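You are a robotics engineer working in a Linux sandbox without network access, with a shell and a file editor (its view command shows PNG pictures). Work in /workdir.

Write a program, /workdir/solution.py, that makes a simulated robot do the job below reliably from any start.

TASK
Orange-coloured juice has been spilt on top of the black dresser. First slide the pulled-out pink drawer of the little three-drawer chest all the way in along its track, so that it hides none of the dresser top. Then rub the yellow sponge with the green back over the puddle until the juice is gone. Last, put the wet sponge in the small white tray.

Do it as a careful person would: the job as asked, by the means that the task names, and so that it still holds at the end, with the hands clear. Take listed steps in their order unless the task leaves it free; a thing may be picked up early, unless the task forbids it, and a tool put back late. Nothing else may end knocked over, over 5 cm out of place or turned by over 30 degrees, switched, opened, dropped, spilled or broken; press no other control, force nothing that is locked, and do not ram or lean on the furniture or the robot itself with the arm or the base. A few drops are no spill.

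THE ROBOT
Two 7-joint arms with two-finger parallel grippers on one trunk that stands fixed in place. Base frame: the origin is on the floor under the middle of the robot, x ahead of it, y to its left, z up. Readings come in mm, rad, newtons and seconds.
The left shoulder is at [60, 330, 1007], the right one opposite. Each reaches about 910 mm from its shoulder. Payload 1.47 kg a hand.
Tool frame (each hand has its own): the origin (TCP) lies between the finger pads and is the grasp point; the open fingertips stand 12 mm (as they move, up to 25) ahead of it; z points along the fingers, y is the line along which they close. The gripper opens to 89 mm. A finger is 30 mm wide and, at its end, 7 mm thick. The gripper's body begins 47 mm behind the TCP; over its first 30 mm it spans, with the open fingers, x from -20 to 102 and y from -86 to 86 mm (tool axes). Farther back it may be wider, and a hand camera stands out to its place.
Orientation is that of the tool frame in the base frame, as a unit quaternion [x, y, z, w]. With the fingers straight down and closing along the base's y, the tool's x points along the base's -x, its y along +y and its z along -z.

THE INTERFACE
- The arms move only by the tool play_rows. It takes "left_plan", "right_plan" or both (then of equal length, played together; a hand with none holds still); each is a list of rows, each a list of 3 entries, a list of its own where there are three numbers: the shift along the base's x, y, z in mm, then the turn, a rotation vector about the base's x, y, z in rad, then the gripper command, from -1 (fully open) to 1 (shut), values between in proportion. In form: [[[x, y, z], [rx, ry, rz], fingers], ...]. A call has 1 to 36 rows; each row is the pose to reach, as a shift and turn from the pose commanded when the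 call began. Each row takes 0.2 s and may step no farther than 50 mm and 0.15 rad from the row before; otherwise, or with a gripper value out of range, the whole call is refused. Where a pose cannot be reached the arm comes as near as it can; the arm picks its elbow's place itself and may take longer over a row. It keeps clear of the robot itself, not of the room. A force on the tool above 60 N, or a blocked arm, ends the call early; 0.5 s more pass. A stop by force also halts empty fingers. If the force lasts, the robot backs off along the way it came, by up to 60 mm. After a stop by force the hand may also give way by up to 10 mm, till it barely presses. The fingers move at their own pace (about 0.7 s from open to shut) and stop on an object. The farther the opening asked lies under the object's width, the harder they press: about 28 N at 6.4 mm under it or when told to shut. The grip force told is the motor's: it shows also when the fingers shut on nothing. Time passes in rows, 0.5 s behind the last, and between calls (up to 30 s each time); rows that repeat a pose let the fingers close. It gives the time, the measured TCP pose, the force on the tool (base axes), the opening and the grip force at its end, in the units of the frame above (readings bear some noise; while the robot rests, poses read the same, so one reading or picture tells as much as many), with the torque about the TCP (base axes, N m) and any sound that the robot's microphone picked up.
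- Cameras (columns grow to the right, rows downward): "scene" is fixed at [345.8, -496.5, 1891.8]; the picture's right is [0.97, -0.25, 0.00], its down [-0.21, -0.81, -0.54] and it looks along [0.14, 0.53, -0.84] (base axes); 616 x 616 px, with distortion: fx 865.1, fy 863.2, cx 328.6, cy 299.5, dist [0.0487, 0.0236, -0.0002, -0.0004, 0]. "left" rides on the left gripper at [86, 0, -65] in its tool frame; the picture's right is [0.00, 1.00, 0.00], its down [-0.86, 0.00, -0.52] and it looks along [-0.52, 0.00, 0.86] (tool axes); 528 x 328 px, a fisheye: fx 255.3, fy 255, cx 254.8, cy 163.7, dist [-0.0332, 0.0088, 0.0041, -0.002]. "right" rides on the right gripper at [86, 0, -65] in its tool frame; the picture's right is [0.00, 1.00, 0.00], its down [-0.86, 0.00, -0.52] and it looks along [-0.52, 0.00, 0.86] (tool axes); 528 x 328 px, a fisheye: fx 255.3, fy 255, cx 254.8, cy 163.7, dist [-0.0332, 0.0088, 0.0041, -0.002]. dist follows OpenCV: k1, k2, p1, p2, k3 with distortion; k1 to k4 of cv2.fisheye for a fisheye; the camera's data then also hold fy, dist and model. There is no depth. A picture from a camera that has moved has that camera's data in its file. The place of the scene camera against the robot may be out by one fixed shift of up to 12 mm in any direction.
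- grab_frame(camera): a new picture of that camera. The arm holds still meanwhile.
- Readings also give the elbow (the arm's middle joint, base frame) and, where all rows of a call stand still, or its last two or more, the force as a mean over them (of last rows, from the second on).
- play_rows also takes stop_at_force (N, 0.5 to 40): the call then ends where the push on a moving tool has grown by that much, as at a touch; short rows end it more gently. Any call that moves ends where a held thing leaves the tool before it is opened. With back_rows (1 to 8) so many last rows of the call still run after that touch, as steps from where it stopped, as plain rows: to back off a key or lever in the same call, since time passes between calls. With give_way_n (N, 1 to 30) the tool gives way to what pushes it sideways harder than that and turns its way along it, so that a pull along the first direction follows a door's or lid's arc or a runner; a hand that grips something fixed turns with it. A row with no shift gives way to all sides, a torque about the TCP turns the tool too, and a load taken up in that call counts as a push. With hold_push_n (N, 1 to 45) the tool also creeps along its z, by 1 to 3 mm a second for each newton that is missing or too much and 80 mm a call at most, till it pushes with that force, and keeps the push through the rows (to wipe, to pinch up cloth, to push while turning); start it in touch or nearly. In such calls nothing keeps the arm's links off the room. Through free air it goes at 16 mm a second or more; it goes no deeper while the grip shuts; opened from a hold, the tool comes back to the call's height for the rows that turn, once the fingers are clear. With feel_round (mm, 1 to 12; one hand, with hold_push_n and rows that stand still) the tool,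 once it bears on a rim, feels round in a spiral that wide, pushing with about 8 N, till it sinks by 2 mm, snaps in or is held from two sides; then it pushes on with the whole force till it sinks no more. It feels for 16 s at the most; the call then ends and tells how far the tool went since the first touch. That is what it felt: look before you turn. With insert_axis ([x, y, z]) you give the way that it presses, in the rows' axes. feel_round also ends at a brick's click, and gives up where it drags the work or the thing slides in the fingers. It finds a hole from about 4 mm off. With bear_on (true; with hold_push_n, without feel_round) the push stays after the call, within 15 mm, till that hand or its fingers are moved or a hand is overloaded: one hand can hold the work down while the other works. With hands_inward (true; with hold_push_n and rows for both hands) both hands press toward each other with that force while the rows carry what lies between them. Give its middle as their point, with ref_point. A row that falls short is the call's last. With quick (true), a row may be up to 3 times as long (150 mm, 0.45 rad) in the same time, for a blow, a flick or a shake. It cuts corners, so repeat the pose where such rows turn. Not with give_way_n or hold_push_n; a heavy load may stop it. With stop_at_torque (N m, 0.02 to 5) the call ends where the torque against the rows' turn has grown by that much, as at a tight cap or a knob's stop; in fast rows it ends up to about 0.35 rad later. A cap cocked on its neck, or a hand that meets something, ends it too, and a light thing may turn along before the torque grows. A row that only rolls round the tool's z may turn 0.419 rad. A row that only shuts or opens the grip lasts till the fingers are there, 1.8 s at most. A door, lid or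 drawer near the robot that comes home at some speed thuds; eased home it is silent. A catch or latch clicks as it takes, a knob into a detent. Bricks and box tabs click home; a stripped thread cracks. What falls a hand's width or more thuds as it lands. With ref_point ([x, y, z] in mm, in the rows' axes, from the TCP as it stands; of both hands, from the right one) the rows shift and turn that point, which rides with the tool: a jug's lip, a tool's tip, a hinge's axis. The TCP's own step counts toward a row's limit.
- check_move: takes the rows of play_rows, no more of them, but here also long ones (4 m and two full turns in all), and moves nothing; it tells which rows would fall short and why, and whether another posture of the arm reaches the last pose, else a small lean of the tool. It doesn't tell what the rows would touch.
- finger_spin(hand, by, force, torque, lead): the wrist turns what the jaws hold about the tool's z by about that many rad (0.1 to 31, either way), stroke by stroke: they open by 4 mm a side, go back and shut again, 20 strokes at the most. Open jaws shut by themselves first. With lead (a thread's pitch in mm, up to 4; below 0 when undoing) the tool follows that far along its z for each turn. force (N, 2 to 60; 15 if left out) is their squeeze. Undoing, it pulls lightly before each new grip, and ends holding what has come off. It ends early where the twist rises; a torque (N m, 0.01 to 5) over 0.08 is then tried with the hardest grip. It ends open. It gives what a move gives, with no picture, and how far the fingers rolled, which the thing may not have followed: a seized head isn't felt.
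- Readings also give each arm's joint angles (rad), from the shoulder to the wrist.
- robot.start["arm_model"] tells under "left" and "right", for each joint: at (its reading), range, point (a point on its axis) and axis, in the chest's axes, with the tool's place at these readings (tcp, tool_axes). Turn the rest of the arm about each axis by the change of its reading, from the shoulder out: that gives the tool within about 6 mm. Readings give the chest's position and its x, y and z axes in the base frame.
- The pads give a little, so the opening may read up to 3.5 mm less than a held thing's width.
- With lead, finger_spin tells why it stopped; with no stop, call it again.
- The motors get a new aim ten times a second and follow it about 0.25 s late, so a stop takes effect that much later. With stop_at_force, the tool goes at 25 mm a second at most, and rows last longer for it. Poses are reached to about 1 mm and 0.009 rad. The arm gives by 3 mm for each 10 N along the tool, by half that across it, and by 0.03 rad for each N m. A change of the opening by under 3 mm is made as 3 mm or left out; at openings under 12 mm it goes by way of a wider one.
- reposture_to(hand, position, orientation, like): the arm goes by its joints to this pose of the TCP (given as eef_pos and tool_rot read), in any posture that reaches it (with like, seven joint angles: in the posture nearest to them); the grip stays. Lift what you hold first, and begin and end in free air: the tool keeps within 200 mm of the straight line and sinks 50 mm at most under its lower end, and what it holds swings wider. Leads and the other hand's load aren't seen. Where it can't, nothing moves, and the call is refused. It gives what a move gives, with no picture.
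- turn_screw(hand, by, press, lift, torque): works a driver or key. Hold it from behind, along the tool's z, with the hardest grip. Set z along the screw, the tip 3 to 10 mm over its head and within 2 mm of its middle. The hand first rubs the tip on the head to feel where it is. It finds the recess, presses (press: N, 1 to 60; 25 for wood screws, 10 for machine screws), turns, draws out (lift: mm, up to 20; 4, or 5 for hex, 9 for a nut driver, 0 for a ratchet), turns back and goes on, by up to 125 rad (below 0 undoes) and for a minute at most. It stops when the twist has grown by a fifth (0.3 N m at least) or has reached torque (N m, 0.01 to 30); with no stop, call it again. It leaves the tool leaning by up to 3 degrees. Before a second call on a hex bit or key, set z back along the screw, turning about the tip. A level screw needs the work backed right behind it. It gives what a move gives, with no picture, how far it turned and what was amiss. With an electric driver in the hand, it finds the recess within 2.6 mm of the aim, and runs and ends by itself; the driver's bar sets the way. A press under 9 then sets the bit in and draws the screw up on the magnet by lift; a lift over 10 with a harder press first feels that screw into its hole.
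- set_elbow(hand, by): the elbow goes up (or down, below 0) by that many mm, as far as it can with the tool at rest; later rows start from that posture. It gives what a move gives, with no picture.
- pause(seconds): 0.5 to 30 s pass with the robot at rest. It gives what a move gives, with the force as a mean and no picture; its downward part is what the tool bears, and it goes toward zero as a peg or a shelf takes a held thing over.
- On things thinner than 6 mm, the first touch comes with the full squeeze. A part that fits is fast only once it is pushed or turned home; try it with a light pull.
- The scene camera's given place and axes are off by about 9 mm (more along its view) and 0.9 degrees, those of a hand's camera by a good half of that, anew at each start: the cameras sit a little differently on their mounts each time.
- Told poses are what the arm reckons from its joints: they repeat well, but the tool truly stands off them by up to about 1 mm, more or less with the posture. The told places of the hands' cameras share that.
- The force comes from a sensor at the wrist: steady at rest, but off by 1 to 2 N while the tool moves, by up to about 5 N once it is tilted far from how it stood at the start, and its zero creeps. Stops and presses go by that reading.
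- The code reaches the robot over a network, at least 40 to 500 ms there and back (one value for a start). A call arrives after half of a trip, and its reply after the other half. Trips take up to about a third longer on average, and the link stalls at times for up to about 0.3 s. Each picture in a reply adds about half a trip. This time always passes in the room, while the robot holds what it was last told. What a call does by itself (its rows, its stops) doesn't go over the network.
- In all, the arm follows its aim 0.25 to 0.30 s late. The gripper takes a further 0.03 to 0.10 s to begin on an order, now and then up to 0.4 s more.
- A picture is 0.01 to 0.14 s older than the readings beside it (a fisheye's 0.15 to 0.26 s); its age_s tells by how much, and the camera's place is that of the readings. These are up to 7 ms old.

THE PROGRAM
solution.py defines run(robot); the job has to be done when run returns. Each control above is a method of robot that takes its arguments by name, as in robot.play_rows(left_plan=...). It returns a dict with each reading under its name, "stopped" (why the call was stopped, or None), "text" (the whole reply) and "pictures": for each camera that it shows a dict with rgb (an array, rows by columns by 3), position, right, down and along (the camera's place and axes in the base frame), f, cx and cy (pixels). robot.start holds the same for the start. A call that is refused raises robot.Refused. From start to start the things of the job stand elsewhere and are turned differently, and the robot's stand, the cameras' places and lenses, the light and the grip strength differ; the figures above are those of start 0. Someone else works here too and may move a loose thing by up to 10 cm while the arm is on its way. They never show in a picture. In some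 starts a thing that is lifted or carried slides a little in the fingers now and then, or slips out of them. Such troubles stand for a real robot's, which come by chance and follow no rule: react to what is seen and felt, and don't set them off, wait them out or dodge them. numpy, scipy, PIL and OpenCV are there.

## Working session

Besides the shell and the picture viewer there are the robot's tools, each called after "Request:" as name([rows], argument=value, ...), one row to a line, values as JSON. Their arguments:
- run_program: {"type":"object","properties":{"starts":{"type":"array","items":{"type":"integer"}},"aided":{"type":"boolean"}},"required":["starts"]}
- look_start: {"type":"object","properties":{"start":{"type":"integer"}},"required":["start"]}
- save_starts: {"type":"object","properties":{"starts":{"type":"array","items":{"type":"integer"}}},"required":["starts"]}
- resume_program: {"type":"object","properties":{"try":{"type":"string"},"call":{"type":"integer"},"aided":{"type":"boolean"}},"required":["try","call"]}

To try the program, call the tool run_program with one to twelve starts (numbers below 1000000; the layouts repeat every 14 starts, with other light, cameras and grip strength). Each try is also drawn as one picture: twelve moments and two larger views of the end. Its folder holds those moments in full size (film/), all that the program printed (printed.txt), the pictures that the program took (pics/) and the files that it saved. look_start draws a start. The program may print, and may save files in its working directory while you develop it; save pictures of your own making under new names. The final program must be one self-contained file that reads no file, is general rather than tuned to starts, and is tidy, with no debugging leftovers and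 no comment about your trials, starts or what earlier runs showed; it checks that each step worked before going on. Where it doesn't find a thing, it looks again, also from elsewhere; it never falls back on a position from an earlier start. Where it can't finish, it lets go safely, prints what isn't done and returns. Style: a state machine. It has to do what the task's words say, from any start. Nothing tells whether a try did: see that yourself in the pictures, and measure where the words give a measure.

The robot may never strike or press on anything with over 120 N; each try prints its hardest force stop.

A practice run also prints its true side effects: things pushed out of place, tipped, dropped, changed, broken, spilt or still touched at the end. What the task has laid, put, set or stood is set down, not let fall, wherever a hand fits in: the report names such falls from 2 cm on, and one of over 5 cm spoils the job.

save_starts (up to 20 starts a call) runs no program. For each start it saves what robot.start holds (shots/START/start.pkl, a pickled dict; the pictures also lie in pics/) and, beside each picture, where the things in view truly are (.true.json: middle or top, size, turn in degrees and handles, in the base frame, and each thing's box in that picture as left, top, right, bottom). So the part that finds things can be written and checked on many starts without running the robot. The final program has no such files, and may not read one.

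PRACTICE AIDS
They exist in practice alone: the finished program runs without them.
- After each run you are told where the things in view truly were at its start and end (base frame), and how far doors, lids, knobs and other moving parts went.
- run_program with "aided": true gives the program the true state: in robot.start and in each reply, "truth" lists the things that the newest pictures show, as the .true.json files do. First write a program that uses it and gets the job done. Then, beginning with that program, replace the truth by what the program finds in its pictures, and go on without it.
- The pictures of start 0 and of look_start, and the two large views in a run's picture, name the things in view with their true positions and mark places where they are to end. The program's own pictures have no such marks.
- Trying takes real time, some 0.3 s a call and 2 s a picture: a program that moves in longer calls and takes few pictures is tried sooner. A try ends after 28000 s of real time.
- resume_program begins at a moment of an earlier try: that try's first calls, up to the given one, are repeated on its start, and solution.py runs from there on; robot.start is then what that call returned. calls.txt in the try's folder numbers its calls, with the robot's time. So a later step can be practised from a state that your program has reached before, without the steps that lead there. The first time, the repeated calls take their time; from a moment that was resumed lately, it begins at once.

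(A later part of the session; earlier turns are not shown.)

```bash
cd /workdir; sed -n 1,520p solution.py
```

```text
"""Shut the pink drawer, wipe up the juice with the sponge and lay the sponge in the white tray.

The right hand pushes the drawer, the left hand does the rest. Lengths are in mm, angles in degrees.

Places are given in the dresser's frame, which is measured at the start: its origin lies on the
dresser top under the middle of the shut drawer's lip; depth runs into the chest, side to the left,
height upward. A pose is (depth, side, height, yaw). A hand's yaw is the way its camera sticks out,
and its tilt leans the fingers toward that side.
"""
from collections import Counter
from enum import Enum, auto

import cv2
import numpy as np
from scipy import ndimage
from scipy.spatial.transform import Rotation

# The robot.
ROW_TIME = 0.2
OPEN = 88.8
LEFT_SHOULDER = np.array([60.0, 330.0, 1007.0])
WRIST_BACK, WRIST_OFFSET, ARM_SPAN = 247.0, 76.0, 640.0
FINGER_OUTLINE = [(-15, 44.4, -22), (-15, 44.4, 12), (15, 44.4, 12), (15, 51.4, 12),
                  (15, 51.4, -2), (15, 54, -3), (15, 54, -25)]

# Postures close to the trunk, in the base frame.
LEFT_REST = (390, 200, 1130, -10)
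RIGHT_REST = (330, -430, 1130, 170)
RIGHT_LOOKOUTS = [(310, -230, 1150, 170), (310, -380, 1200, 170), (310, -90, 1200, 170)]

# Sizes of the things.
FACE_SETBACK, FACE_FOOT, DRAWER_PITCH, DRAWER_TRAVEL = 5.0, 8.0, 73.0, 120.0
BLUE_MIDDLE = (6.0, 0.0, 112.0)
CHEST_HALF_WIDTH = 82.0
SPONGE_LENGTH, SPONGE_WIDTH, SPONGE_HEIGHT = 90.0, 60.0, 31.0
PINCHED_LENGTH = 97.0
TRAY_LENGTH, TRAY_WIDTH, TRAY_HEIGHT = 144.0, 120.0, 24.0

# The clear part of the dresser top. Bottles stand behind it, low boxes at its left end.
TOP_DEPTHS, TOP_SIDES = (-135.0, 134.0), (-78.0, 525.0)
BOTTLE_HEIGHT, BOX_HEIGHT = 200.0, 60.0
EDGE_BAND = 20.0

# Shutting the drawer.
DRAWER_LOOKS = [(-265, 0, 235, 170), (-130, 0, 215, 170)]
GAP_LOOK = (-80, 0, 270, 170)
LOOK_TILT, PUSH_TILT, PUSH_YAW, PUSH_HEIGHT = -16.0, -35.0, 172.0, 47.0
PUSH_LEAD = 21.0        # from the TCP to the lip that the fingers push
PUSH_RESERVE = 25.0     # left for the second push, after the gap has been measured closely
PUSH_HOME = 3.0         # pushed beyond the measured gap
PUSH_FORCE, HOME_FORCE = 35.0, 4.0
GAP_TOLERANCE, FLUSH = 12.0, 4.5

# Handling the sponge.
SURVEY_LOOKS = [(-90, 300, 245, -5), (-140, 150, 200, -30), (-40, 400, 245, 0), (-30, 240, 190, -15)]
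TILT = 33.0
MARGIN = 10.0           # kept between the hand and other things
TIGHT = -7.0            # the slack put up with where there is no other way
HOVER_HEIGHT, GRIP_HEIGHT, CARRY_HEIGHT = 115.0, 37.0, 88.0
SPONGE_DROP = 45.0      # from the TCP down to the underside of the held sponge
GRIP_OPENING, SLIDE_OPENING, RELEASE_OPENING = 34.0, 36.0, 70.0
GRIP_LEAD = 5.0         # from the TCP forward to the middle of the held sponge
CENTRED = 14.0          # from the sponge's middle to the tray's, at most
SLIDE_FORCE, RUB_FORCE = 7.0, 5.5
RUB_YAW, RUB_LAPS, RUB_ROUNDS = -45.0, 4, 7
LEAST_PUDDLE, LEAST_DROP = 300, 8   # square mm
FILM_CHANGE = 0.05


class Failure(Exception):
    """The job cannot go on."""


# ---------------------------------------------------------------- geometry

def heading(yaw):
    return np.array([np.cos(np.radians(yaw)), np.sin(np.radians(yaw)), 0.0])


def tool_axes(yaw, tilt):
    return Rotation.from_euler("ZY", [yaw, -tilt], degrees=True).as_matrix() @ np.diag([1.0, -1.0, -1.0])


def lattice(*ranges):
    """All combinations of the values, along the last axis."""
    return np.stack(np.meshgrid(*ranges, indexing="ij"), -1).astype(float)


def combinations(*ranges):
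    return lattice(*ranges).reshape(-1, len(ranges))


def level_grid(depths, sides, height, step):
    return lattice(np.arange(*depths, step), np.arange(*sides, step), [height])[:, :, 0]


def traced(corners, spacing):
    """Evenly spaced points along a polyline."""
    corners = np.asarray(corners, float)
    way = np.r_[0, np.cumsum(np.linalg.norm(np.diff(corners, axis=0), axis=1))]
    stops = np.linspace(0, way[-1], int(way[-1] / spacing) + 2)
    return np.stack([np.interp(stops, way, column) for column in corners.T], -1)


def rounded_box(length, width, radius):
    around = np.array([heading(yaw) for yaw in np.arange(7.5, 370, 15)])
    return traced(radius * around + np.sign(around) * [length / 2 - radius, width / 2 - radius, 0], 4.0)


def placed(points, poses):
    """Points given in a thing's own level axes, for each of its poses."""
    poses = np.asarray(poses, float)[..., None, :]
    flat = (points[:, 0] + 1j * points[:, 1]) * np.exp(1j * np.radians(poses[..., 3]))
    return np.stack(np.broadcast_arrays(flat.real, flat.imag, points[:, 2]), -1) + poses[..., :3]


def at_height(pose, height):
    pose = np.array(pose, float)
    pose[..., 2] = height
    return pose


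def level_shift(first, second):
    """The least level move from one pose of an oblong to another."""
    return np.r_[second[:2] - first[:2], 0, (second[3] - first[3] + 90) % 180 - 90]


def crossing(sightings):
    """The point where two of the rays (eye, way) meet most closely and squarely, or None."""
    least_error, point = np.inf, None
    for k, (eye, way) in enumerate(sightings):
        for other_eye, other_way in sightings[:k]:
            ranges = np.linalg.lstsq(np.stack([way, -other_way], 1), other_eye - eye, rcond=None)[0]
            ends = eye + ranges[0] * way, other_eye + ranges[1] * other_way
            miss, sine = np.linalg.norm(ends[0] - ends[1]), np.linalg.norm(np.cross(way, other_way))
            if miss < 45 and sine > 0.45 and ranges.min() > 150 and (error := (miss + 20) / sine) < least_error:
                least_error, point = error, np.mean(ends, 0)
    return point


class Frame:
    """Level axes: depth along a heading, side to its left, height upward."""

    def __init__(self, origin, yaw):
        self.origin, self.yaw = np.array(origin, float), yaw
        self.axes = np.array([heading(yaw), heading(yaw + 90), [0, 0, 1]])

    def to_base(self, points):
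        return np.asarray(points, float) @ self.axes + self.origin

    def from_base(self, points):
        return (np.asarray(points, float) - self.origin) @ self.axes.T

    def moved(self, depth=0.0, side=0.0, height=0.0, yaw=0.0):
        return Frame(self.to_base([depth, side, height]), self.yaw + yaw)


BASE = Frame((0, 0, 0), 0.0)
SPONGE = rounded_box(SPONGE_LENGTH + 3, SPONGE_WIDTH + 3, 6.0)
TRAY = rounded_box(TRAY_LENGTH, TRAY_WIDTH, 25.0)


# ---------------------------------------------------------------- seeing

class View:
    """A picture together with the camera that took it."""

    def __init__(self, picture, eye_shift=0.0):
        self.rgb = cv2.GaussianBlur(picture["rgb"].astype(np.float32) / 255, (0, 0), 0.7)
        self.eye = np.array(picture["position"], float) + eye_shift
        self.axes = np.array([picture["right"], picture["down"], picture["along"]], float)
        self.lens = np.array([[picture["f"], 0, picture["cx"]], [0, picture["fy"], picture["cy"]], [0, 0, 1.0]])
        self.dist = np.array(picture["dist"], float)
        self.fisheye = picture["model"] == "fisheye"

    def ray(self, mask):
        """The eye and the way toward the middle of a mask."""
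        row, column = ndimage.center_of_mass(mask)
        undistort = cv2.fisheye.undistortPoints if self.fisheye else cv2.undistortPoints
        way = np.append(undistort(np.array([[[column, row]]]), self.lens, self.dist), 1) @ self.axes
        return self.eye, way / np.linalg.norm(way)

    def project(self, points):
        """Pixels of base-frame points in a hand camera's picture."""
        x, y, z = np.moveaxis((points - self.eye) @ self.axes.T, -1, 0)
        off_axis = np.hypot(x, y) + 1e-9
        angle = np.arctan2(off_axis, z)
        scale = angle * np.polyval([*self.dist[::-1], 1], angle ** 2) / off_axis
        return np.stack([x * scale, y * scale], -1) * self.lens.diagonal()[:2] + self.lens[:2, 2]

    def sample(self, image, points):
        return read(image, self.project(points))

    def edge_step(self, image, outlines, reach=2.0):
        """How much the image rises across each point of the outlines, from their right to their left."""
        pixels = self.project(outlines)
        tangent = np.gradient(pixels, axis=-2)
        across = reach * tangent[..., ::-1] * [1, -1] / np.linalg.norm(tangent, axis=-1, keepdims=True)
        return read(image, pixels + across) - read(image, pixels - across)

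    def blobs(self, hue, spread, saturations, least_chroma, least_area):
        hues, saturation, value = np.moveaxis(cv2.cvtColor(self.rgb, cv2.COLOR_RGB2HSV), -1, 0)
        mask = ((abs((hues - hue + 180) % 360 - 180) < spread) & (saturation * value > least_chroma)
                & (saturation > saturations[0]) & (saturation <= saturations[1]))
        return parts(ndimage.binary_opening(mask), least_area)


def read(image, pixels):
    return cv2.remap(image.astype(np.float32), pixels.astype(np.float32), None, cv2.INTER_LINEAR)


def parts(mask, least_area):
    labels, count = ndimage.label(mask)
    areas = np.bincount(labels.ravel())
    return [labels == k for k in range(1, count + 1) if areas[k] >= least_area]


def ramp(values, low, high):
    return np.clip((values - low) / (high - low), 0, 1)


def climb(score, start, steps):
    """The best parameters near start and their score, by a shrinking pattern search."""
    best = np.array(start, float)
    pattern = combinations(*[[0, -step, step] if step else [0] for step in steps])
    for shrink in np.repeat([1, 0.5, 0.25], [6, 3, 3]):
        around = best + shrink * pattern
        best = around[score(around).argmax()]
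    return best, score(best[None])[0]


def camera_error(view, tcp, axes):
    """The camera's shift, in tool axes, that lays the open fingers' outline on their picture, and the fit."""
    outline, light = traced(FINGER_OUTLINE, 2.0), np.log(view.rgb.max(-1) + 0.03)

    def score(shifts):
        steps = [side * view.edge_step(light, tcp + (outline * [1, side, 1] - shifts[:, None]) @ axes.T)
                 for side in (1, -1)]
        return np.tanh(2.5 * np.concatenate(steps, -1)).mean(-1)

    coarse = combinations(*[np.arange(-18, 18.1, 1.5)] * 3)
    return climb(score, coarse[score(coarse).argmax()], [0.6] * 3)


def drawer_masks(view):
    """The pink drawer and the blue one, which lies between pink and green; None if they are not in view."""
    pinks = view.blobs(327, 43, (0.15, 0.75), 0.16, 150)
    greens = view.blobs(137, 32, (0.28, 1.0), 0.12, 60)
    best, found = 10, None
    for blue in view.blobs(211, 24, (0.38, 1.0), 0.07, 60):
        close = ndimage.distance_transform_edt(~blue) < 0.6 * np.sqrt(blue.sum())
        green = max(((blob & close).sum() for blob in greens), default=0)
        for pink in pinks:
            score = min(green, (pink & close).sum())
            if score > best:
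                best, found = score, (pink, blue)
    return found


def face_foot(view, mask, frame, height):
    """The middle and yaw, as a pose, of a drawer face's lower edge, if that edge lies at this height."""
    grid = level_grid((-230, 130), (-130, 130), height, 1.0)
    inside = view.sample(mask, frame.to_base(grid)) > 0.5
    columns = np.flatnonzero(inside.any(0))
    if len(columns) < 50:
        return None
    depth, side, _ = grid[inside.argmax(0)[columns], columns].T
    straight = np.zeros(len(side), bool)
    for slope in np.arange(-0.4, 0.4, 0.01):
        offset = depth - slope * side
        agree = abs(offset[:, None] - offset) < 1.3
        straight = max(straight, agree[agree.sum(1).argmax()], key=np.sum)
    if straight.sum() < 45:
        return None
    slope = np.polyfit(side[straight], depth[straight], 1)[0]
    foot = np.array([depth[straight].mean(), side[straight].mean(), height, -np.degrees(np.arctan(slope))])
    strip = level_grid((-6, 6), (-35, 35), 0, 0.5)
    colours = view.sample(view.rgb, frame.moved(*foot).to_base(strip)).mean(1)
    change = np.linalg.norm(np.gradient(colours - colours.mean(1, keepdims=True), axis=0), axis=1)
    foot[0] += strip[change.argmax(), 0, 0]
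    return foot


def drawer_gap(view, masks, frame):
    """How far the pink drawer's face stands out before the shut blue one's, or None."""
    pink = face_foot(view, masks[0], frame, FACE_FOOT)
    blue = face_foot(view, masks[1], frame, FACE_FOOT + DRAWER_PITCH)
    return None if pink is None or blue is None else blue[0] - pink[0]


def drawer_frame(views, masks, frame):
    """The frame under the open drawer's lip, from its face's lower edge in a far and a near view."""
    for _ in range(3):
        feet = [face_foot(view, mask[0], frame, FACE_FOOT) for view, mask in zip(views, masks)]
        if any(foot is None for foot in feet):
            return None
        to_eyes = [frame.from_base(view.eye) - foot[:3] for view, foot in zip(views, feet)]
        far, near = (way / way[2] for way in to_eyes)
        rise = (feet[1][0] - feet[0][0]) / (far[0] - near[0])
        depth, side, _ = feet[1][:3] + rise * near
        frame = frame.moved(depth - FACE_SETBACK, side, rise, feet[1][3])
    return frame if abs(rise) < 5 else None


def by_edge(points):
    """Which points lie so near the top's front or right edge that the bright floor may show there."""
    return (points[..., :2] - (TOP_DEPTHS[0], TOP_SIDES[0]) < EDGE_BAND).any(-1)


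class TopView:
    """What lies on the dresser top in one view. Colours are taken relative to the bare top's."""

    def __init__(self, view, frame):
        self.view, self.frame = view, frame
        colours = view.sample(view.rgb, frame.to_base(level_grid((-120, 100), (100, 400), 0, 5.0)))
        bare = np.median(colours[colours.min(-1) > 0.02], 0)
        self.red, self.green, self.blue = np.moveaxis(np.log((view.rgb + 0.02) / (bare + 0.02)), -1, 0)
        self.greenness = ramp(np.minimum(self.green - self.red, 2 * (self.green - self.blue)), -0.1, 0.4)
        self.whiteness = ramp(np.minimum(self.green, self.blue), 0.0, 1.1)

    def search(self, likeness, outline, height):
        """Rough poses on the clear top with much likeness just inside an outline and little just outside."""
        step = 3.0
        grid = level_grid(np.add(TOP_DEPTHS, (-60, 40)), np.add(TOP_SIDES, (0, 90)), height, step)
        chart = self.view.sample(likeness, self.frame.to_base(grid))
        on_top = (room_clearance(grid[..., None, :]) > 15) & (grid[..., 0] > TOP_DEPTHS[0])

        def best_at(yaw):
            kernel = np.zeros((81, 81), np.float32)
            for scale, weight in ((1.2, -1), (1.0, 1), (0.75, 0)):
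                corners = placed(outline * scale, (0, 0, 0, yaw))[:, 1::-1] / step + 40
                cv2.fillPoly(kernel, [corners.round().astype(np.int32)], weight)
            match = cv2.filter2D(chart, -1, kernel, borderType=cv2.BORDER_CONSTANT)[on_top]
            return match.max(), *grid[on_top][match.argmax()], yaw

        return [max(map(best_at, yaws))[1:] for yaws in np.arange(-90, 90, 5).reshape(4, -1)]

    def fit(self, likeness, outline, starts, least_share, height_step=0.0):
        """The pose near a start that best lays an outline on the likeness' edge; None if too little of it does."""
        def steps(poses):
            return self.view.edge_step(likeness, self.frame.to_base(placed(outline, poses)), 3.0)

        fits = [climb(lambda poses: steps(poses).mean(-1), start, [1.5, 1.5, height_step, 2.0]) for start in starts]
        pose, _ = max(fits, key=lambda fit: fit[1])
        weights = np.where(by_edge(placed(outline, pose)), 0.25, 1.0)
        return pose if np.average(steps([pose])[0] > 0.17, weights=weights) > least_share else None

    def sponge(self):
        return self.fit(self.greenness, SPONGE, self.search(self.greenness, SPONGE, SPONGE_HEIGHT), 0.5)

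    def tray(self):
        return self.fit(self.whiteness, TRAY, self.search(self.whiteness, TRAY, TRAY_HEIGHT), 0.68, 3.0)

    def tray_end(self, pose, yaw):
        """The tray's pose from the part of its rim that shows past the sponge held over it at this yaw."""
        ahead = TRAY[:-1] @ heading(yaw - pose[3])
        from_behind = np.roll(np.arange(len(ahead)), -ahead.argmin())
        return self.fit(self.whiteness, TRAY[from_behind[ahead[from_behind] > 20]], [pose], 0.68)

    def sponge_lead(self, hand):
        """How far the held sponge's middle lies ahead of the TCP, from its forward end; None if not seen."""
        strip = level_grid((20, 90), (-12, 13), SPONGE_HEIGHT - GRIP_HEIGHT, 1.0)
        green = self.view.sample(self.greenness, self.frame.moved(*hand).to_base(strip)).mean(1)
        fall = -ndimage.gaussian_filter1d(green, 1.5, order=1)
        return strip[fall.argmax(), 0, 0] - PINCHED_LENGTH / 2 if fall.max() > 0.08 else None

    def juice(self, sides, least_area):
        """The patches of liquid on the top before the chest, between these sides, each as its points."""
        grid = level_grid((TOP_DEPTHS[0] + 8, 3), sides, 0, 1.0)
        orange = (self.red > 0.55) & (self.red - self.blue > 0.3) & (self.green > self.blue)
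        wet = parts(self.view.sample(orange, self.frame.to_base(grid)) > 0.5, least_area)
        return [grid[part] for part in wet if by_edge(grid[part]).mean() < 0.5]

    def film(self, grid):
        """The orange tint of the top over a grid, smoothed."""
        tint = ndimage.gaussian_filter(self.view.sample(self.red - self.blue, self.frame.to_base(grid)), 5)
        return tint - np.median(tint)


# ---------------------------------------------------------------- planning for the left hand

def hand_hull(opening):
    """Points on the tilted hand, in level axes from its TCP."""
    fingertip = np.interp(opening, [0, 45, 60, 76, OPEN], [25, 23, 21, 17, 12])
    slices = [(-15, 15, opening / 2 + 7, fingertip), (-15, 15, opening / 2 + 13, -25),
              (-15, 15, 53 + 0.4 * opening, -60), (-20, 25, 52, -47), (-55, -32, 15, -80),
              (-50, 50, 52, -140), (-50, 50, 50, -250), (85, 97, 13, -58), (85, 110, 13, -80)]
    points = [combinations([back, front], np.linspace(-half, half, 7), [z]) for back, front, half, z in slices]
    return np.concatenate(points) @ tool_axes(0, TILT).T


def tip_drop(opening):
    """How far the fingertips hang below the TCP."""
    return -hand_hull(opening)[:, 2].min()


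def room_clearance(points):
    """The least distance of each set of points from the chest, the bottles and the boxes."""
    depth, side, height = np.moveaxis(points, -1, 0)
    chest = np.maximum(-depth, side - CHEST_HALF_WIDTH)
    bottles = np.maximum(TOP_DEPTHS[1] - depth, height - BOTTLE_HEIGHT)
    boxes = np.maximum(TOP_SIDES[1] - side, height - BOX_HEIGHT)
    return np.minimum.reduce([chest, bottles, boxes]).min(-1)


def outside_tray(points, tray):
    """How far each point lies outside the tray's rim as seen from above; below 0 inside."""
    local = abs(Frame(tray[:3], tray[3]).from_base(points))
    return np.maximum(local[..., 0] - TRAY_LENGTH / 2, local[..., 1] - TRAY_WIDTH / 2)


class Planner:
    """Picks poses of the left hand that are in reach and clear of the things around."""

    def __init__(self, frame, tray=None):
        self.shoulder, self.tray = frame.from_base(LEFT_SHOULDER), tray

    def clearance(self, points):
        if self.tray is None:
            return room_clearance(points)
        to_tray = np.maximum(outside_tray(points, self.tray), points[..., 2] - TRAY_HEIGHT).min(-1)
        return np.minimum(room_clearance(points), to_tray + MARGIN / 2)

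    def spare_reach(self, poses):
        along_tool = np.outer([-WRIST_BACK, 1 - WRIST_BACK], tool_axes(0, TILT)[:, 2])
        wrist, beyond = np.moveaxis(placed(along_tool, poses) - self.shoulder, -2, 0)
        along = (wrist * (beyond - wrist)).sum(-1)
        across = np.sqrt((wrist ** 2).sum(-1) - along ** 2)
        return ARM_SPAN - np.hypot(along, across - WRIST_OFFSET)

    def slack(self, poses, opening):
        """What each pose has to spare in room and reach; below 0 it is not to be used."""
        room = self.clearance(placed(hand_hull(opening), poses)) - MARGIN
        return np.minimum(room, self.spare_reach(poses))

    def route(self, start, goal, opening):
        """Poses from start to goal, drawn back toward the robot as far as needed to pass."""
        ends = np.array([start, goal], float)
        needed = min(0, self.slack(ends, opening).min()) - 1
        for limit in (np.inf, 0, -40, -80, -120):
            drawn = np.minimum(ends, [limit, np.inf, np.inf, np.inf])
            poses = [ends[0], *drawn, ends[1]]
            if self.slack(traced(poses, 10), opening).min() >= needed:
                break
        return poses[1:]

    def grips(self, sponges, lead=GRIP_LEAD, opening=OPEN):
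        """For each sponge pose the better of the two hand poses that hold it so, and its slack."""
        sponges = np.atleast_2d(sponges)
        hands = np.stack([sponges, sponges])
        hands[..., 3] = [(sponges[:, 3] - least) % 180 + least for least in (-125, -100)]
        hands[..., :3] = placed(np.array([[-lead, 0, 0]]), at_height(hands, GRIP_HEIGHT))[..., 0, :]
        slack = self.slack(at_height(hands, tip_drop(OPEN)) if opening == OPEN else hands, opening)
        return hands[slack.argmax(0), np.arange(len(sponges))], slack.max(0)

    def slide(self, sponge, needed=0.0):
        """Hand poses that press on the sponge's back and draw it the shortest way to where it can be gripped."""
        sponge = at_height(sponge, 0)
        height = SPONGE_HEIGHT + tip_drop(SLIDE_OPENING)
        presses = combinations(range(-20, 21, 5), range(-12, 13, 4), [height], np.arange(-80, 31, 10) - sponge[3])
        tips = placed(np.outer([-1, 1], [0, SLIDE_OPENING / 2 + 3, 0]), presses)
        presses = presses[(abs(tips[..., :2]) < [SPONGE_LENGTH / 2 - 12, SPONGE_WIDTH / 2 - 8]).all((1, 2))]
        moves = combinations(range(-140, 61, 10), range(-100, 101, 10), [0], range(-45, 46, 15))
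        goals = sponge + moves[np.linalg.norm(moves * [1, 1, 0, 1.3], axis=1).argsort()]
        goals = goals[(self.grips(goals)[1] > MARGIN / 2) & (goals[:, 0] > TOP_DEPTHS[0] + 45) & (goals[:, 1] > 0)]
        for goal in goals[:400]:
            way = np.linspace(sponge, goal, 6)
            room = self.clearance(placed(SPONGE, way))
            if room.min() < min(room[0] - 1, MARGIN):
                continue
            hands = np.dstack([placed(presses[:, :3], way), way[:, 3:] + presses[:, 3]])
            slack = self.slack(hands, SLIDE_OPENING).min(0)
            if slack.max() >= needed:
                merit = np.minimum(slack, MARGIN) - np.linalg.norm(presses[:, :2], axis=1) + 0.01 * slack
                return hands[:, np.where(slack >= needed, merit, -np.inf).argmax()]
        return self.slide(sponge, TIGHT) if needed > TIGHT else None

    def free_spot(self, hand):
        """The hand pose nearest to this one under which the sponge can be set down and gripped again."""
        hands = combinations(range(-80, 41, 20), range(120, 401, 20), [hand[2]], range(-60, 61, 15))
        room = np.minimum(self.slack(at_height(hands, tip_drop(OPEN)), OPEN),
                          self.clearance(placed(SPONGE, at_height(hands, 0))) - MARGIN)
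        return hands[(100 * np.minimum(room, 2 * MARGIN) - np.linalg.norm(hands - hand, axis=1)).argmax()]

    def lay_down(self, tray, lead):
        """The hand pose that holds the sponge in the middle of the tray, lengthwise if there is room."""
        turns = np.array([0, -8, 8, -16, 16, -24, 24, 90, 82, 98])
        hands, slack = self.grips(tray + np.outer(turns, [0, 0, 0, 1]), lead, RELEASE_OPENING)
        best = np.minimum(slack, 0).argmax()
        return hands[best] if slack[best] > TIGHT else None


def rub_lap(spill, lead):
    """A closed lap of hand poses, lane by lane from the chest outward, that takes the sponge over all the spill."""
    turned = (0, 0, 0, RUB_YAW)
    pad, hull = placed(SPONGE + [lead, 0, 0], turned), placed(hand_hull(GRIP_OPENING), turned)
    deepest = min(FACE_SETBACK - 2 - pad[:, 0].max(), -MARGIN / 2 - hull[:, 0].max())
    far = min(spill[:, 0].max() + 25 - pad[:, 0].max(), deepest)
    near = min(spill[:, 0].min() - 25 - pad[:, 0].min(), far)
    ends = np.array([spill[:, 1].max() + 15, spill[:, 1].min() - 12]) - pad[:, 1].mean()
    lanes = np.linspace(far, near, 2 if far - near < 45 else 4)
    lap = [(lane, side, GRIP_HEIGHT, RUB_YAW) for k, lane in enumerate(lanes) for side in ends[::(-1) ** k]]
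    return np.array(lap + lap[:1])


# ---------------------------------------------------------------- moving

class Hand:
    """One arm, moved by poses in a level frame."""

    def __init__(self, robot, name):
        self.robot, self.name = robot, name
        self.reading = robot.start
        model = robot.start["arm_model"][name]
        wrist_side = np.sign(model["at"][6] * model["axis"][6][2])
        self.aim = np.array([0, 0, 0, 180 * wrist_side, 0])
        self.aim_at_reading()
        self.opening = OPEN
        self.eye_shift = None
```

View /tmp/ends020.png

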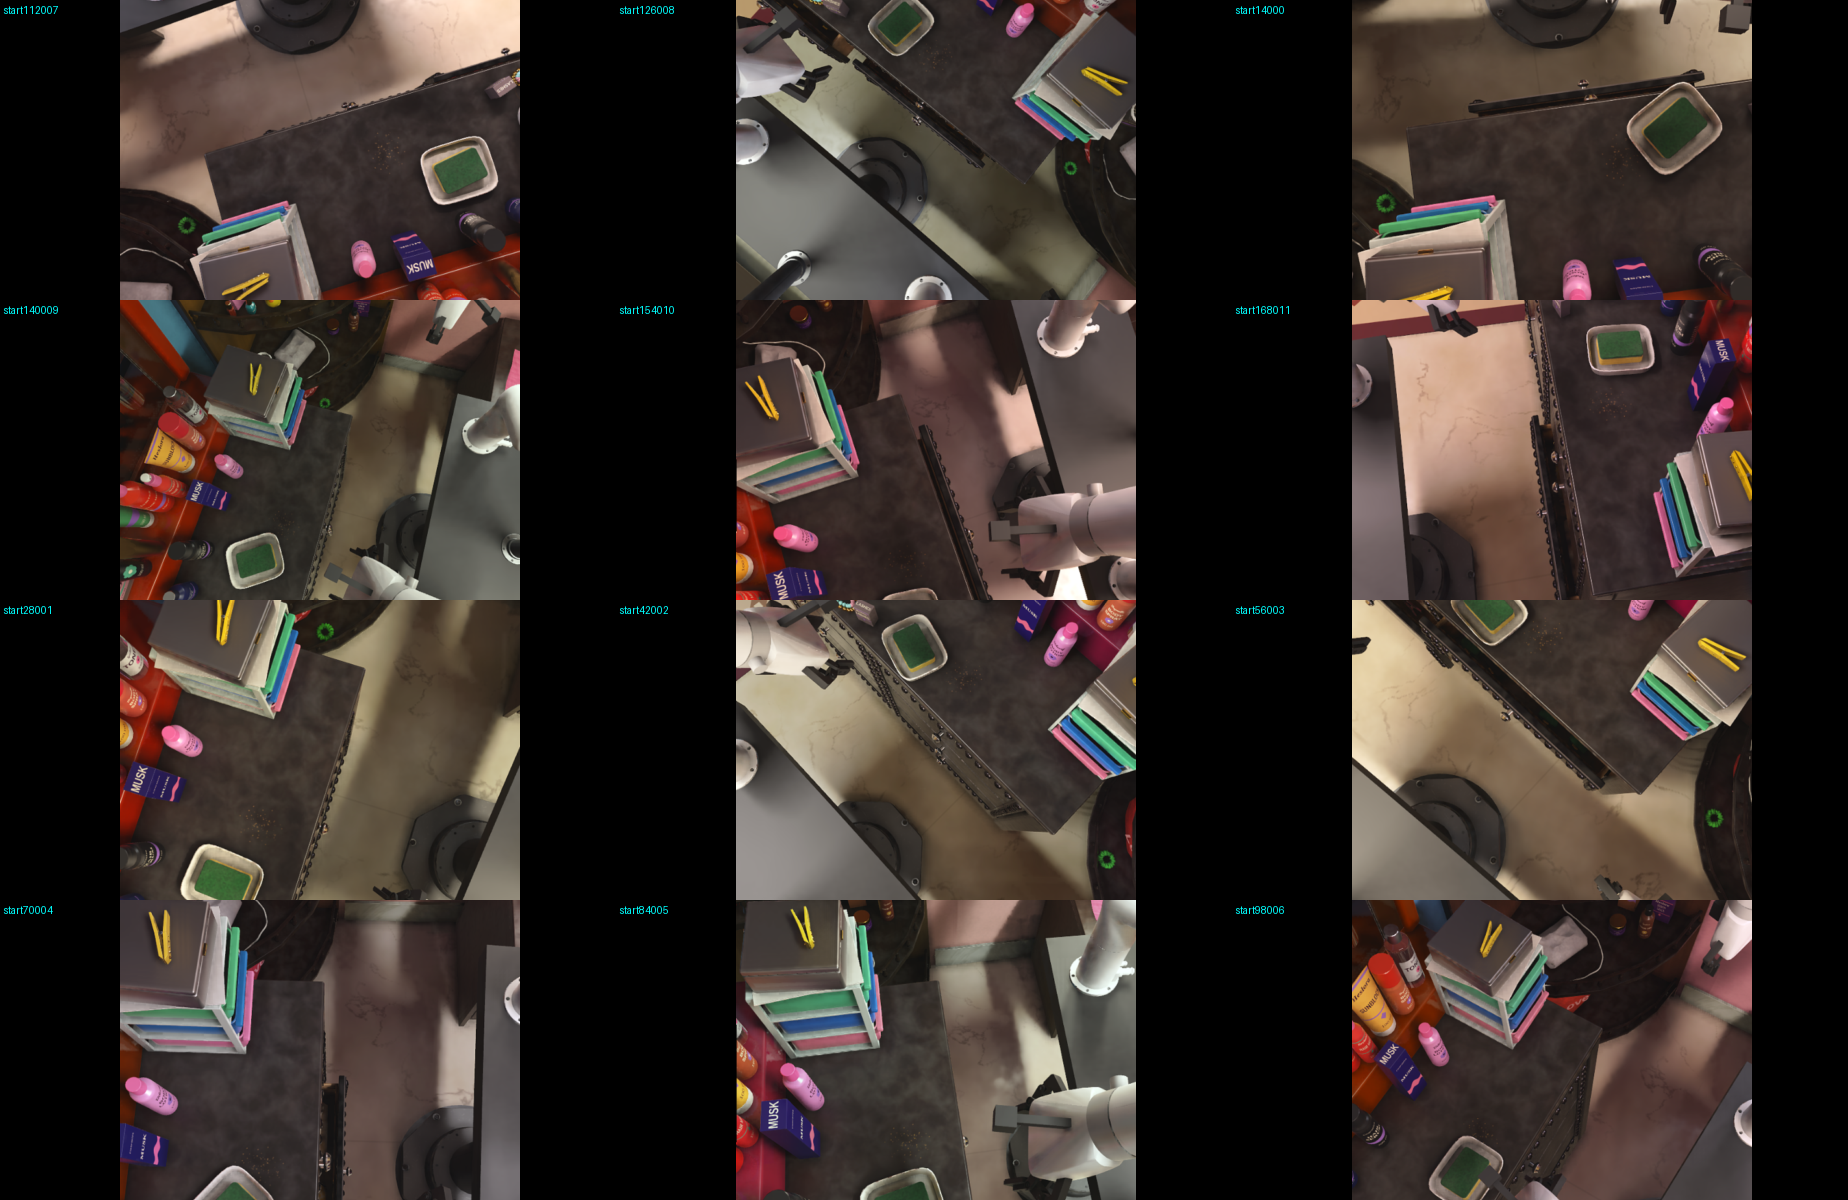

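View /tmp/ends019.png

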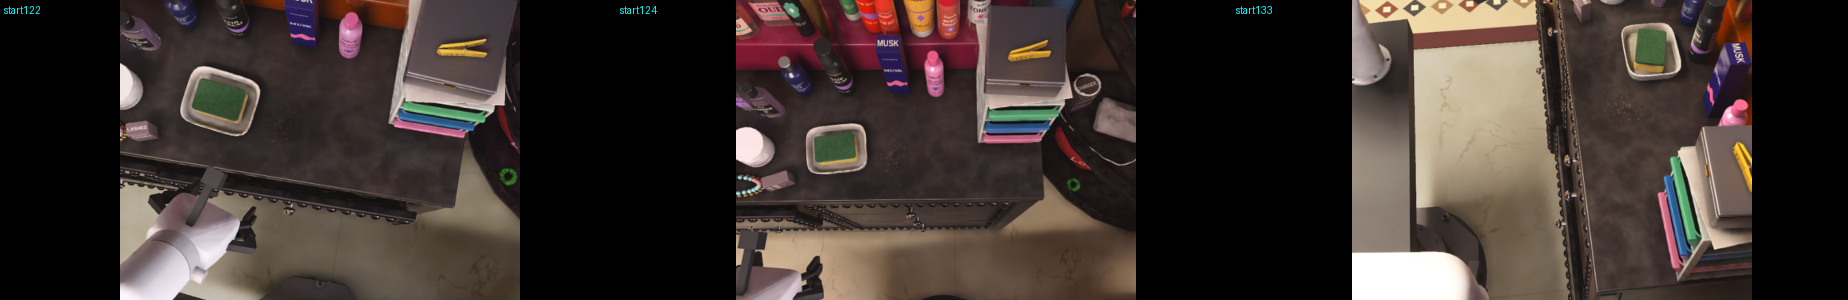

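```bash
cd /workdir; sed -n 520,980p solution.py
```

```text
    def told(self, key):
        return np.array(self.reading[f"{self.name}_{key}"])

    def axes(self):
        return Rotation.from_quat(self.told("tool_rot")).as_matrix()

    def pose(self, frame):
        return np.append(frame.from_base(self.aim[:3]), self.aim[3] - frame.yaw)

    def holds(self):
        return self.opening == GRIP_OPENING and self.told("grasp_force") > 1.5

    def aim_at_reading(self):
        self.aim_axes = self.axes()
        x, y, z = self.aim_axes[:, 0]
        yaw = self.aim[3] + (np.degrees(np.arctan2(y, x)) - self.aim[3] + 180) % 360 - 180
        self.aim = np.array([*self.told("eef_pos"), yaw, np.degrees(np.arcsin(z))])

    def play(self, path, **options):
        """Play base-frame aims (x, y, z, yaw, tilt), a row each. False after a stop or the loss of the sponge."""
        size = 36 if np.ptp(np.array(path)[:, 3]) < 140 else 20
        held = self.holds()
        for first in range(0, len(path), size):
            aims = path[first:first + size]
            rows = [[(aim[:3] - self.aim[:3]).tolist(),
                     Rotation.from_matrix(tool_axes(*aim[3:]) @ self.aim_axes.T).as_rotvec().tolist(),
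                     1 - 2 * self.opening / OPEN] for aim in aims]
            self.reading = self.robot.play_rows(**{f"{self.name}_plan": rows}, **options)
            self.aim, self.aim_axes = aims[-1], tool_axes(*aims[-1][3:])
            if self.reading["stopped"] or (held and not self.holds()):
                self.aim_at_reading()
                return False
        return True

    def sweep(self, frame, poses, speed, tilt=None, **options):
        """Go through poses at a speed in mm/s and come to rest. False if the robot stopped on the way."""
        tilt = TILT if tilt is None else tilt
        path = [self.aim]
        for pose in poses:
            goal = np.array([*frame.to_base(pose[:3]), pose[3] + frame.yaw, tilt])
            way = goal - path[-1]
            rows = max(np.linalg.norm(way[:3]) / (speed * ROW_TIME), np.linalg.norm(way[3:]) / 7.5)
            path += list(np.linspace(path[-1], goal, int(np.ceil(rows - 1e-6)) + 1)[1:])
        return self.play(path[1:] + path[-1:] * 2, **options)

    def go(self, frame, poses, speed=200.0, tilt=None):
        """Go through free air and make sure of arriving. False if the hand did not."""
        for way in (poses, poses[-1:]):
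            if not self.sweep(frame, way, speed, tilt):
                return False
            if np.linalg.norm(self.told("eef_pos") - self.aim[:3]) < 3:
                return True
            self.aim_at_reading()
        return False

    def set_opening(self, opening):
        if opening != self.opening:
            self.opening = opening
            self.play([self.aim] * 3)

    def touch_down(self, frame, lowest):
        """Sink slowly, to this height at most. The height at which the hand met something, or None."""
        if self.sweep(frame, [at_height(self.pose(frame), lowest)], 12.0, stop_at_force=3.0):
            return None
        return self.pose(frame)[2]

    def press(self, frame, height, force):
        """Sink to about this height, till the hand bears down with the force. The height aimed at, or None."""
        pose, free = self.pose(frame), self.told("ft_force")[2]
        for _ in range(5):
            if not self.sweep(frame, [at_height(pose, height)], 40.0):
                return None
            missing = force - (self.told("ft_force")[2] - free)
            if missing < 0.8:
                return height
            height -= min(1.5 * missing, 3.5)
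        return None

    def look(self):
        picture = self.robot.grab_frame(camera=self.name)["pictures"][self.name]
        return View(picture, 0.0 if self.eye_shift is None else self.axes() @ self.eye_shift)

    def calibrate(self):
        """Find how the camera sits on its mount, unless that is known."""
        if self.eye_shift is None:
            shift, fit = camera_error(self.look(), self.told("eef_pos"), self.axes())
            if fit > 0.5:
                self.eye_shift = shift


# ---------------------------------------------------------------- the job

class State(Enum):
    FIND_CHEST = auto()
    MEASURE_DRAWER = auto()
    PUSH_DRAWER = auto()
    CHECK_DRAWER = auto()
    SURVEY = auto()
    APPROACH_SPONGE = auto()
    SLIDE_SPONGE = auto()
    GRIP_SPONGE = auto()
    CHECK_JUICE = auto()
    RUB = auto()
    APPROACH_TRAY = auto()
    LAY_IN_TRAY = auto()
    LET_GO = auto()
    DONE = auto()


class Job:
    """The state machine. Each state is the method of its name and returns the next state."""

    MOST_VISITS = 20
    MOST_DOUBTS = 3     # how often a step is repeated because a picture leaves doubt about it

    def __init__(self, robot):
        self.robot = robot
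        self.left, self.right = Hand(robot, "left"), Hand(robot, "right")
        self.visits = Counter()
        self.sightings = []             # rays toward the blue drawer
        self.frame = None
        self.gap = None                 # how far the pink drawer stands out
        self.pushed_home = False
        self.sponge = self.tray = None  # poses as last seen
        self.plan = None                # the hand poses that grip the sponge or draw it clear
        self.lead = GRIP_LEAD
        self.top_felt = False
        self.spill = np.empty((0, 3))   # every point at which juice was seen
        self.watch = None               # the pose from which the spill is checked, and the grid checked
        self.film = None
        self.rounds = 0
        self.shut = self.rubbed = self.clean = self.laid = False

    def run(self):
        state = State.FIND_CHEST
        try:
            while state is not State.DONE:
                self.visits[state] += 1
                if self.visits[state] > self.MOST_VISITS:
                    raise Failure(f"{state.name} keeps failing")
                state = getattr(self, state.name.lower())()
        except (Failure, self.robot.Refused) as trouble:
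            print(f"Giving up: {trouble}.")
        self.withdraw()
        steps = {"the pink drawer is not shut": self.shut, "the juice is not all gone": self.clean,
                 "the sponge is not in the tray": self.laid}
        undone = [words for words, done in steps.items() if not done]
        print("Not done: " + "; ".join(undone) + "." if undone else "The job is done.")

    # The drawer.

    def find_chest(self):
        """Look for the chest with all cameras, and if need be from further places."""
        self.left.go(BASE, [LEFT_REST])
        self.left.calibrate()
        views = [View(picture) for picture in self.robot.start["pictures"].values()]
        if self.frame is not None:
            views = [View(self.robot.grab_frame(camera="scene")["pictures"]["scene"])]
        self.sightings.clear()
        for lookout in [None, *RIGHT_LOOKOUTS]:
            if lookout:
                self.right.go(BASE, [lookout], tilt=LOOK_TILT)
                views = [self.right.look()]
            if self.sight_chest(views):
                return State.MEASURE_DRAWER
        raise Failure("the chest is not to be seen")

    def sight_chest(self, views):
        """Place the chest roughly, where the sight lines to its blue drawer cross. False while they do not."""
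        self.sightings += [view.ray(masks[1]) for view in views if (masks := drawer_masks(view))]
        blue = crossing(self.sightings)
        if blue is not None:
            self.frame = Frame(blue - BLUE_MIDDLE, 0.0)
        return blue is not None

    def measure_drawer(self):
        """Fix the dresser's frame and how far the drawer stands out from two close views, which have to agree."""
        views = []
        for pose in DRAWER_LOOKS:
            self.right.go(self.frame, [pose], tilt=LOOK_TILT)
            views.append(self.right.look())
            self.sight_chest(views[-1:])
        masks = [drawer_masks(view) for view in views]
        lip = drawer_frame(views, masks, self.frame) if all(masks) else None
        if lip is None:
            return State.FIND_CHEST
        far, near = (drawer_gap(view, mask, lip.moved(depth=100)) for view, mask in zip(views, masks))
        if far is None or near is None or max(abs(far - near), far - DRAWER_TRAVEL) > GAP_TOLERANCE:
            return State.FIND_CHEST
        self.gap, self.frame = far, lip.moved(depth=far)
        return State.PUSH_DRAWER

    def push_drawer(self):
        """Push along the track. The chest stands loose, so the last stretch is measured anew before it is pushed."""
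        def behind(lip):
            return lip - PUSH_LEAD, 0, PUSH_HEIGHT, PUSH_YAW

        self.pushed_home = self.gap < 2 * PUSH_RESERVE
        start, end = behind(-self.gap - 30), behind(PUSH_HOME if self.pushed_home else -PUSH_RESERVE)
        self.right.opening = 0.0
        if not self.right.go(self.frame, [at_height(start, 120), start], 150.0, PUSH_TILT):
            raise Failure("the right hand does not get to the drawer")
        if self.right.sweep(self.frame, [np.subtract(end, (12, 0, 0, 0))], 25.0, PUSH_TILT, stop_at_force=PUSH_FORCE):
            self.right.sweep(self.frame, [end], 10.0, PUSH_TILT, stop_at_force=HOME_FORCE)
        reached = self.right.pose(self.frame)
        self.frame = self.frame.moved(depth=reached[0] + PUSH_LEAD)
        self.right.go(self.frame, [behind(-25), at_height(behind(-60), 90)], 150.0, PUSH_TILT)
        return State.CHECK_DRAWER

    def check_drawer(self):
        """The drawer is shut when its face is flush with the blue drawer's."""
        self.right.opening = OPEN
        for pose in (GAP_LOOK, *DRAWER_LOOKS[::-1]):
            self.right.go(self.frame, [pose], tilt=LOOK_TILT)
            view = self.right.look()
            masks = drawer_masks(view)
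            gap = drawer_gap(view, masks, self.frame) if masks else None
            if gap is not None:
                break
        else:
            return State.FIND_CHEST
        if self.pushed_home and gap < FLUSH:
            self.shut = True
            self.right.go(BASE, [RIGHT_REST], tilt=0.0)
            return State.SURVEY
        if gap > self.gap - 1:
            if self.visits[State.PUSH_DRAWER] > self.MOST_DOUBTS:
                raise Failure("the drawer does not slide in")
            return State.FIND_CHEST
        self.gap, self.frame = gap, self.frame.moved(depth=gap)
        return State.PUSH_DRAWER

    # Taking up the sponge.

    def survey(self):
        """Find the sponge, the tray and the juice from above, and see whether the job is done."""
        sponge = tray = None
        for pose in SURVEY_LOOKS:
            self.travel(pose, OPEN)
            self.left.calibrate()
            top = self.look()
            if tray is None and (tray := top.tray()) is not None and not self.top_felt:
                top.frame = self.frame = self.frame.moved(height=tray[2] - TRAY_HEIGHT)
            if sponge is None:
                sponge = top.sponge()
            if not self.rounds:
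                self.spill = max([self.spill, *top.juice(TOP_SIDES, LEAST_PUDDLE)], key=len)
            if sponge is not None and tray is not None and len(self.spill):
                self.sponge, self.tray = sponge, at_height(tray, TRAY_HEIGHT)
                self.laid = self.rubbed and self.sponge_in_tray()
                return State.DONE if self.laid else State.APPROACH_SPONGE
        missing = "sponge" if sponge is None else "tray" if tray is None else "juice"
        raise Failure(f"the {missing} is not to be seen")

    def approach_sponge(self):
        """Hover where the sponge can be gripped, or else drawn clear, and see that it still lies there."""
        planner = Planner(self.frame, None if self.sponge_on_tray() else self.tray)
        self.plan, (slack,) = planner.grips(self.sponge)
        slide = None if slack > TIGHT / 3 else planner.slide(self.sponge)
        if slide is not None:
            self.plan = slide
            arrived = self.travel(at_height(slide[0], HOVER_HEIGHT + 30), SLIDE_OPENING)
        elif slack > TIGHT:
            arrived = self.travel(at_height(self.plan[0], HOVER_HEIGHT), OPEN)
        else:
            raise Failure("there is no room to take the sponge")
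        seen = self.look().sponge()
        if seen is None or not arrived:
            return State.SURVEY
        shift, self.sponge = level_shift(self.sponge, seen), seen
        if np.linalg.norm(shift) > 6:
            return State.APPROACH_SPONGE
        self.plan += shift
        return State.GRIP_SPONGE if slide is None else State.SLIDE_SPONGE

    def slide_sponge(self):
        """Draw the sponge clear with the fingertips on its back."""
        start = self.plan[0]
        if self.left.go(self.frame, [at_height(start, start[2] + 12)], 150.0):
            height = self.left.press(self.frame, start[2] - 7, SLIDE_FORCE)
            if height is not None:
                self.left.sweep(self.frame, at_height(self.plan, height), 50.0)
        self.lift(HOVER_HEIGHT)
        return State.SURVEY

    def grip_sponge(self):
        """Feel down to the top on both sides of the sponge, then pinch it a little higher and lift it."""
        floor = tip_drop(OPEN)
        above = floor + SPONGE_HEIGHT + 15 + (TRAY_HEIGHT if self.sponge_on_tray() else 0)
        self.left.go(self.frame, at_height(self.plan, above), 120.0)
        touch = self.left.touch_down(self.frame, floor - 12)
        rise = 0.0 if touch is None else touch - floor
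        if not self.sponge_on_tray():
            if rise > 12:
                self.lift(HOVER_HEIGHT)
                return State.SURVEY
            self.frame, self.top_felt, rise = self.frame.moved(height=rise), touch is not None, 0.0
        self.lift(GRIP_HEIGHT + rise)
        self.left.set_opening(GRIP_OPENING)
        self.lift(CARRY_HEIGHT)
        if not self.left.holds():
            return State.LET_GO
        return State.APPROACH_TRAY if self.rubbed else State.CHECK_JUICE

    # Wiping.

    def check_juice(self):
        """The top is clean when no liquid stands on it and a round of rubbing no longer fades its tint."""
        if self.watch is None:
            low, high = self.spill.min(0), self.spill.max(0)
            beside = (*np.add((low + high)[:2] / 2, (52, 155)), CARRY_HEIGHT, RUB_YAW)
            self.watch = beside, level_grid((low[0] - 12, high[0] + 10), (low[1] - 30, high[1] + 25), 0, 1.0)
        beside, grid = self.watch
        top = self.carry(beside)
        if top is None:
            return State.LET_GO
        drops = top.juice((grid[..., 1].min() - 50, grid[..., 1].max()), LEAST_DROP)
        self.spill = np.concatenate([self.spill, *drops])
        before, self.film = self.film, top.film(grid)
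        self.clean = not drops and before is not None and (before - self.film).max() < FILM_CHANGE
        self.rubbed = self.clean or self.rounds >= RUB_ROUNDS
        return State.APPROACH_TRAY if self.rubbed else State.RUB

    def rub(self):
        """One round of laps with the sponge pressed on the top; the first lap is slow, to soak the liquid up."""
        lap = rub_lap(self.spill, self.lead)
        film, self.film = self.film, None
        if not (self.travel(at_height(lap[0], CARRY_HEIGHT)) and self.lift(GRIP_HEIGHT + 20)):
            return State.LET_GO
        height = self.left.press(self.frame, GRIP_HEIGHT, RUB_FORCE)
        if height is None:
            return State.LET_GO
        lap = list(at_height(lap, height))
        if not (self.left.sweep(self.frame, lap, 50.0) and self.left.sweep(self.frame, lap * (RUB_LAPS - 1), 80.0)):
            return State.LET_GO
        self.film, self.rounds = film, self.rounds + 1
        self.lift(CARRY_HEIGHT)
        return State.CHECK_JUICE

    # Putting the sponge away.

    def approach_tray(self):
        """Find the tray from beside it, carry the sponge over it and see that it still stands there."""
        for offset in ((-65, -140), (-130, -60), (0, -180)):
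            beside = np.clip(self.tray[:2] + offset, (TOP_DEPTHS[0] + 40, 190), (40, 400))
            top = self.carry((*beside, CARRY_HEIGHT, 0))
            if top is None:
                return State.LET_GO
            if (tray := top.tray()) is not None:
                break
        else:
            return State.LET_GO
        self.tray = at_height(tray, TRAY_HEIGHT)
        hand = Planner(self.frame).lay_down(self.tray, self.lead)
        if hand is None:
            raise Failure("there is no room over the tray")
        top = self.carry(at_height(hand, CARRY_HEIGHT))
        if top is None:
            return State.LET_GO
        miss = self.tray_miss(top)
        if miss is not None:
            self.left.go(self.frame, [self.left.pose(self.frame) + miss])
        elif self.visits[State.APPROACH_TRAY] <= self.MOST_DOUBTS:
            return State.APPROACH_TRAY
        return State.LAY_IN_TRAY

    def lay_in_tray(self):
        """Lower the sponge till something bears it, and let go if that is the tray's floor."""
        touch = self.left.touch_down(self.frame, GRIP_HEIGHT - 4)
        if not self.left.holds():
            return State.LET_GO
        below_rim = touch is None or touch < SPONGE_DROP + 0.6 * TRAY_HEIGHT
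        by_touch = below_rim and self.visits[State.LAY_IN_TRAY] > self.MOST_DOUBTS
        if self.tray_miss(self.look()) is None and not by_touch:
            self.lift(CARRY_HEIGHT)
            return State.APPROACH_TRAY
        self.release()
        return State.SURVEY

    def let_go(self):
        """The sponge has shifted or slipped out: open the hand low over a free spot, to take it anew."""
        self.lift(CARRY_HEIGHT)
        self.travel(Planner(self.frame, self.tray).free_spot(self.left.pose(self.frame)))
        self.left.touch_down(self.frame, GRIP_HEIGHT - 4)
        self.release()
        return State.SURVEY

    # Shared steps of the left hand.

    def look(self):
        return TopView(self.left.look(), self.frame)

    def sponge_on_tray(self):
        """Whether a good part of the sponge lies over the tray."""
        return outside_tray(placed(SPONGE, self.sponge), self.tray).min() < -12

    def sponge_in_tray(self):
        """Whether the sponge lies within the rim, so near the middle that it rests flat on the floor."""
        return (outside_tray(placed(SPONGE, self.sponge), self.tray).max() < -3
                and np.linalg.norm(self.sponge[:2] - self.tray[:2]) < CENTRED)

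    def tray_miss(self, top):
        """The small move that brings the held sponge to the tray's middle; None if the tray is not under it."""
        hand = self.left.pose(self.frame)
        seen = top.tray_end(self.tray, hand[3])
        if seen is None:
            return None
        miss = np.r_[(seen[:3] - hand[:3] - self.lead * heading(hand[3]))[:2], 0, 0]
        return miss if np.linalg.norm(miss) < CENTRED else None

    def lift(self, height):
        """Go straight up or down to this height."""
        return self.left.go(self.frame, [at_height(self.left.pose(self.frame), height)], 120.0)

    def travel(self, pose, opening=GRIP_OPENING):
        """Go to a pose on a clear route, with the fingers at the narrower of their two openings."""
        self.left.opening = min(self.left.opening, opening)
        route = Planner(self.frame).route(self.left.pose(self.frame), pose, self.left.opening)
        arrived = self.left.go(self.frame, route, 120.0 if self.left.holds() else 200.0)
        self.left.set_opening(opening)
        return arrived

    def carry(self, pose):
        """Carry the sponge to a pose and look from there. None if it no longer sits well in the fingers."""
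        if not (self.left.holds() and self.travel(pose) and self.left.holds()):
            return None
        top = self.look()
        lead = top.sponge_lead(self.left.pose(self.frame))
        if lead is None and self.visits[State.LET_GO] >= self.MOST_DOUBTS:
            lead = GRIP_LEAD
        if lead is None or abs(lead - GRIP_LEAD) > 15:
            return None
        self.lead = lead
        return top

    def release(self):
        self.left.set_opening(RELEASE_OPENING)
        self.lift(HOVER_HEIGHT)

    def withdraw(self):
        """Leave both hands empty and clear of everything."""
        if self.left.holds():
            self.let_go()
        if self.shut:
            self.lift(max(self.left.pose(self.frame)[2], HOVER_HEIGHT))
            self.travel(SURVEY_LOOKS[0], OPEN)
            self.left.go(BASE, [LEFT_REST])
        else:
            here = self.right.pose(BASE)
            self.right.go(BASE, [(RIGHT_REST[0], here[1], *RIGHT_REST[2:]), RIGHT_REST], tilt=LOOK_TILT)


def run(robot):
    Job(robot).run()
```

```bash
cd /workdir; for d in runs/019_* runs/020_*; do echo "== $d: calls $(wc -l < $d/calls.txt) pics $(ls $d/pics/*.png | wc -l)"; cat $d/printed.txt; done; ls runs/020_start14000 runs/020_start14000/pics runs/020_start14000/film
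```

```text
== runs/019_start122: calls 70 pics 19
The job is done.
== runs/019_start124: calls 66 pics 17
The job is done.
== runs/019_start133: calls 67 pics 17
The job is done.
== runs/020_start112007: calls 66 pics 17
The job is done.
== runs/020_start126008: calls 74 pics 18
The job is done.
== runs/020_start14000: calls 66 pics 18
The job is done.
== runs/020_start140009: calls 66 pics 17
The job is done.
== runs/020_start154010: calls 65 pics 17
The job is done.
== runs/020_start168011: calls 67 pics 17
The job is done.
== runs/020_start28001: calls 80 pics 19
The job is done.
== runs/020_start42002: calls 84 pics 20
The job is done.
== runs/020_start56003: calls 66 pics 17
The job is done.
== runs/020_start70004: calls 84 pics 20
The job is done.
== runs/020_start84005: calls 84 pics 20
The job is done.
== runs/020_start98006: calls 64 pics 17
The job is done.
runs/020_start14000:
calls.txt
film
film.png
pics
printed.txt
solution.py

runs/020_start14000/film:
00_0s.png
01_13s.png
02_26s.png
03_38s.png
04_52s.png
05_64s.png
06_71s.png
07_85s.png
08_101s.png
09_114s.png
10_130s.png
11_140s.png

runs/020_start14000/pics:
000_left.json
000_left.png
000_right.json
000_right.png
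000_scene.json
000_scene.png
004_left.json
004_left.png
006_right.json
006_right.png
008_right.json
008_right.png
016_right.json
016_right.png
024_right.json
024_right.png
028_left.json
028_left.png
031_left.json
031_left.png
033_left.json
033_left.png
042_left.json
042_left.png
055_left.json
055_left.png
068_left.json
068_left.png
070_left.json
070_left.png
073_left.json
073_left.png
076_left.json
076_left.png
082_left.json
082_left.png
```

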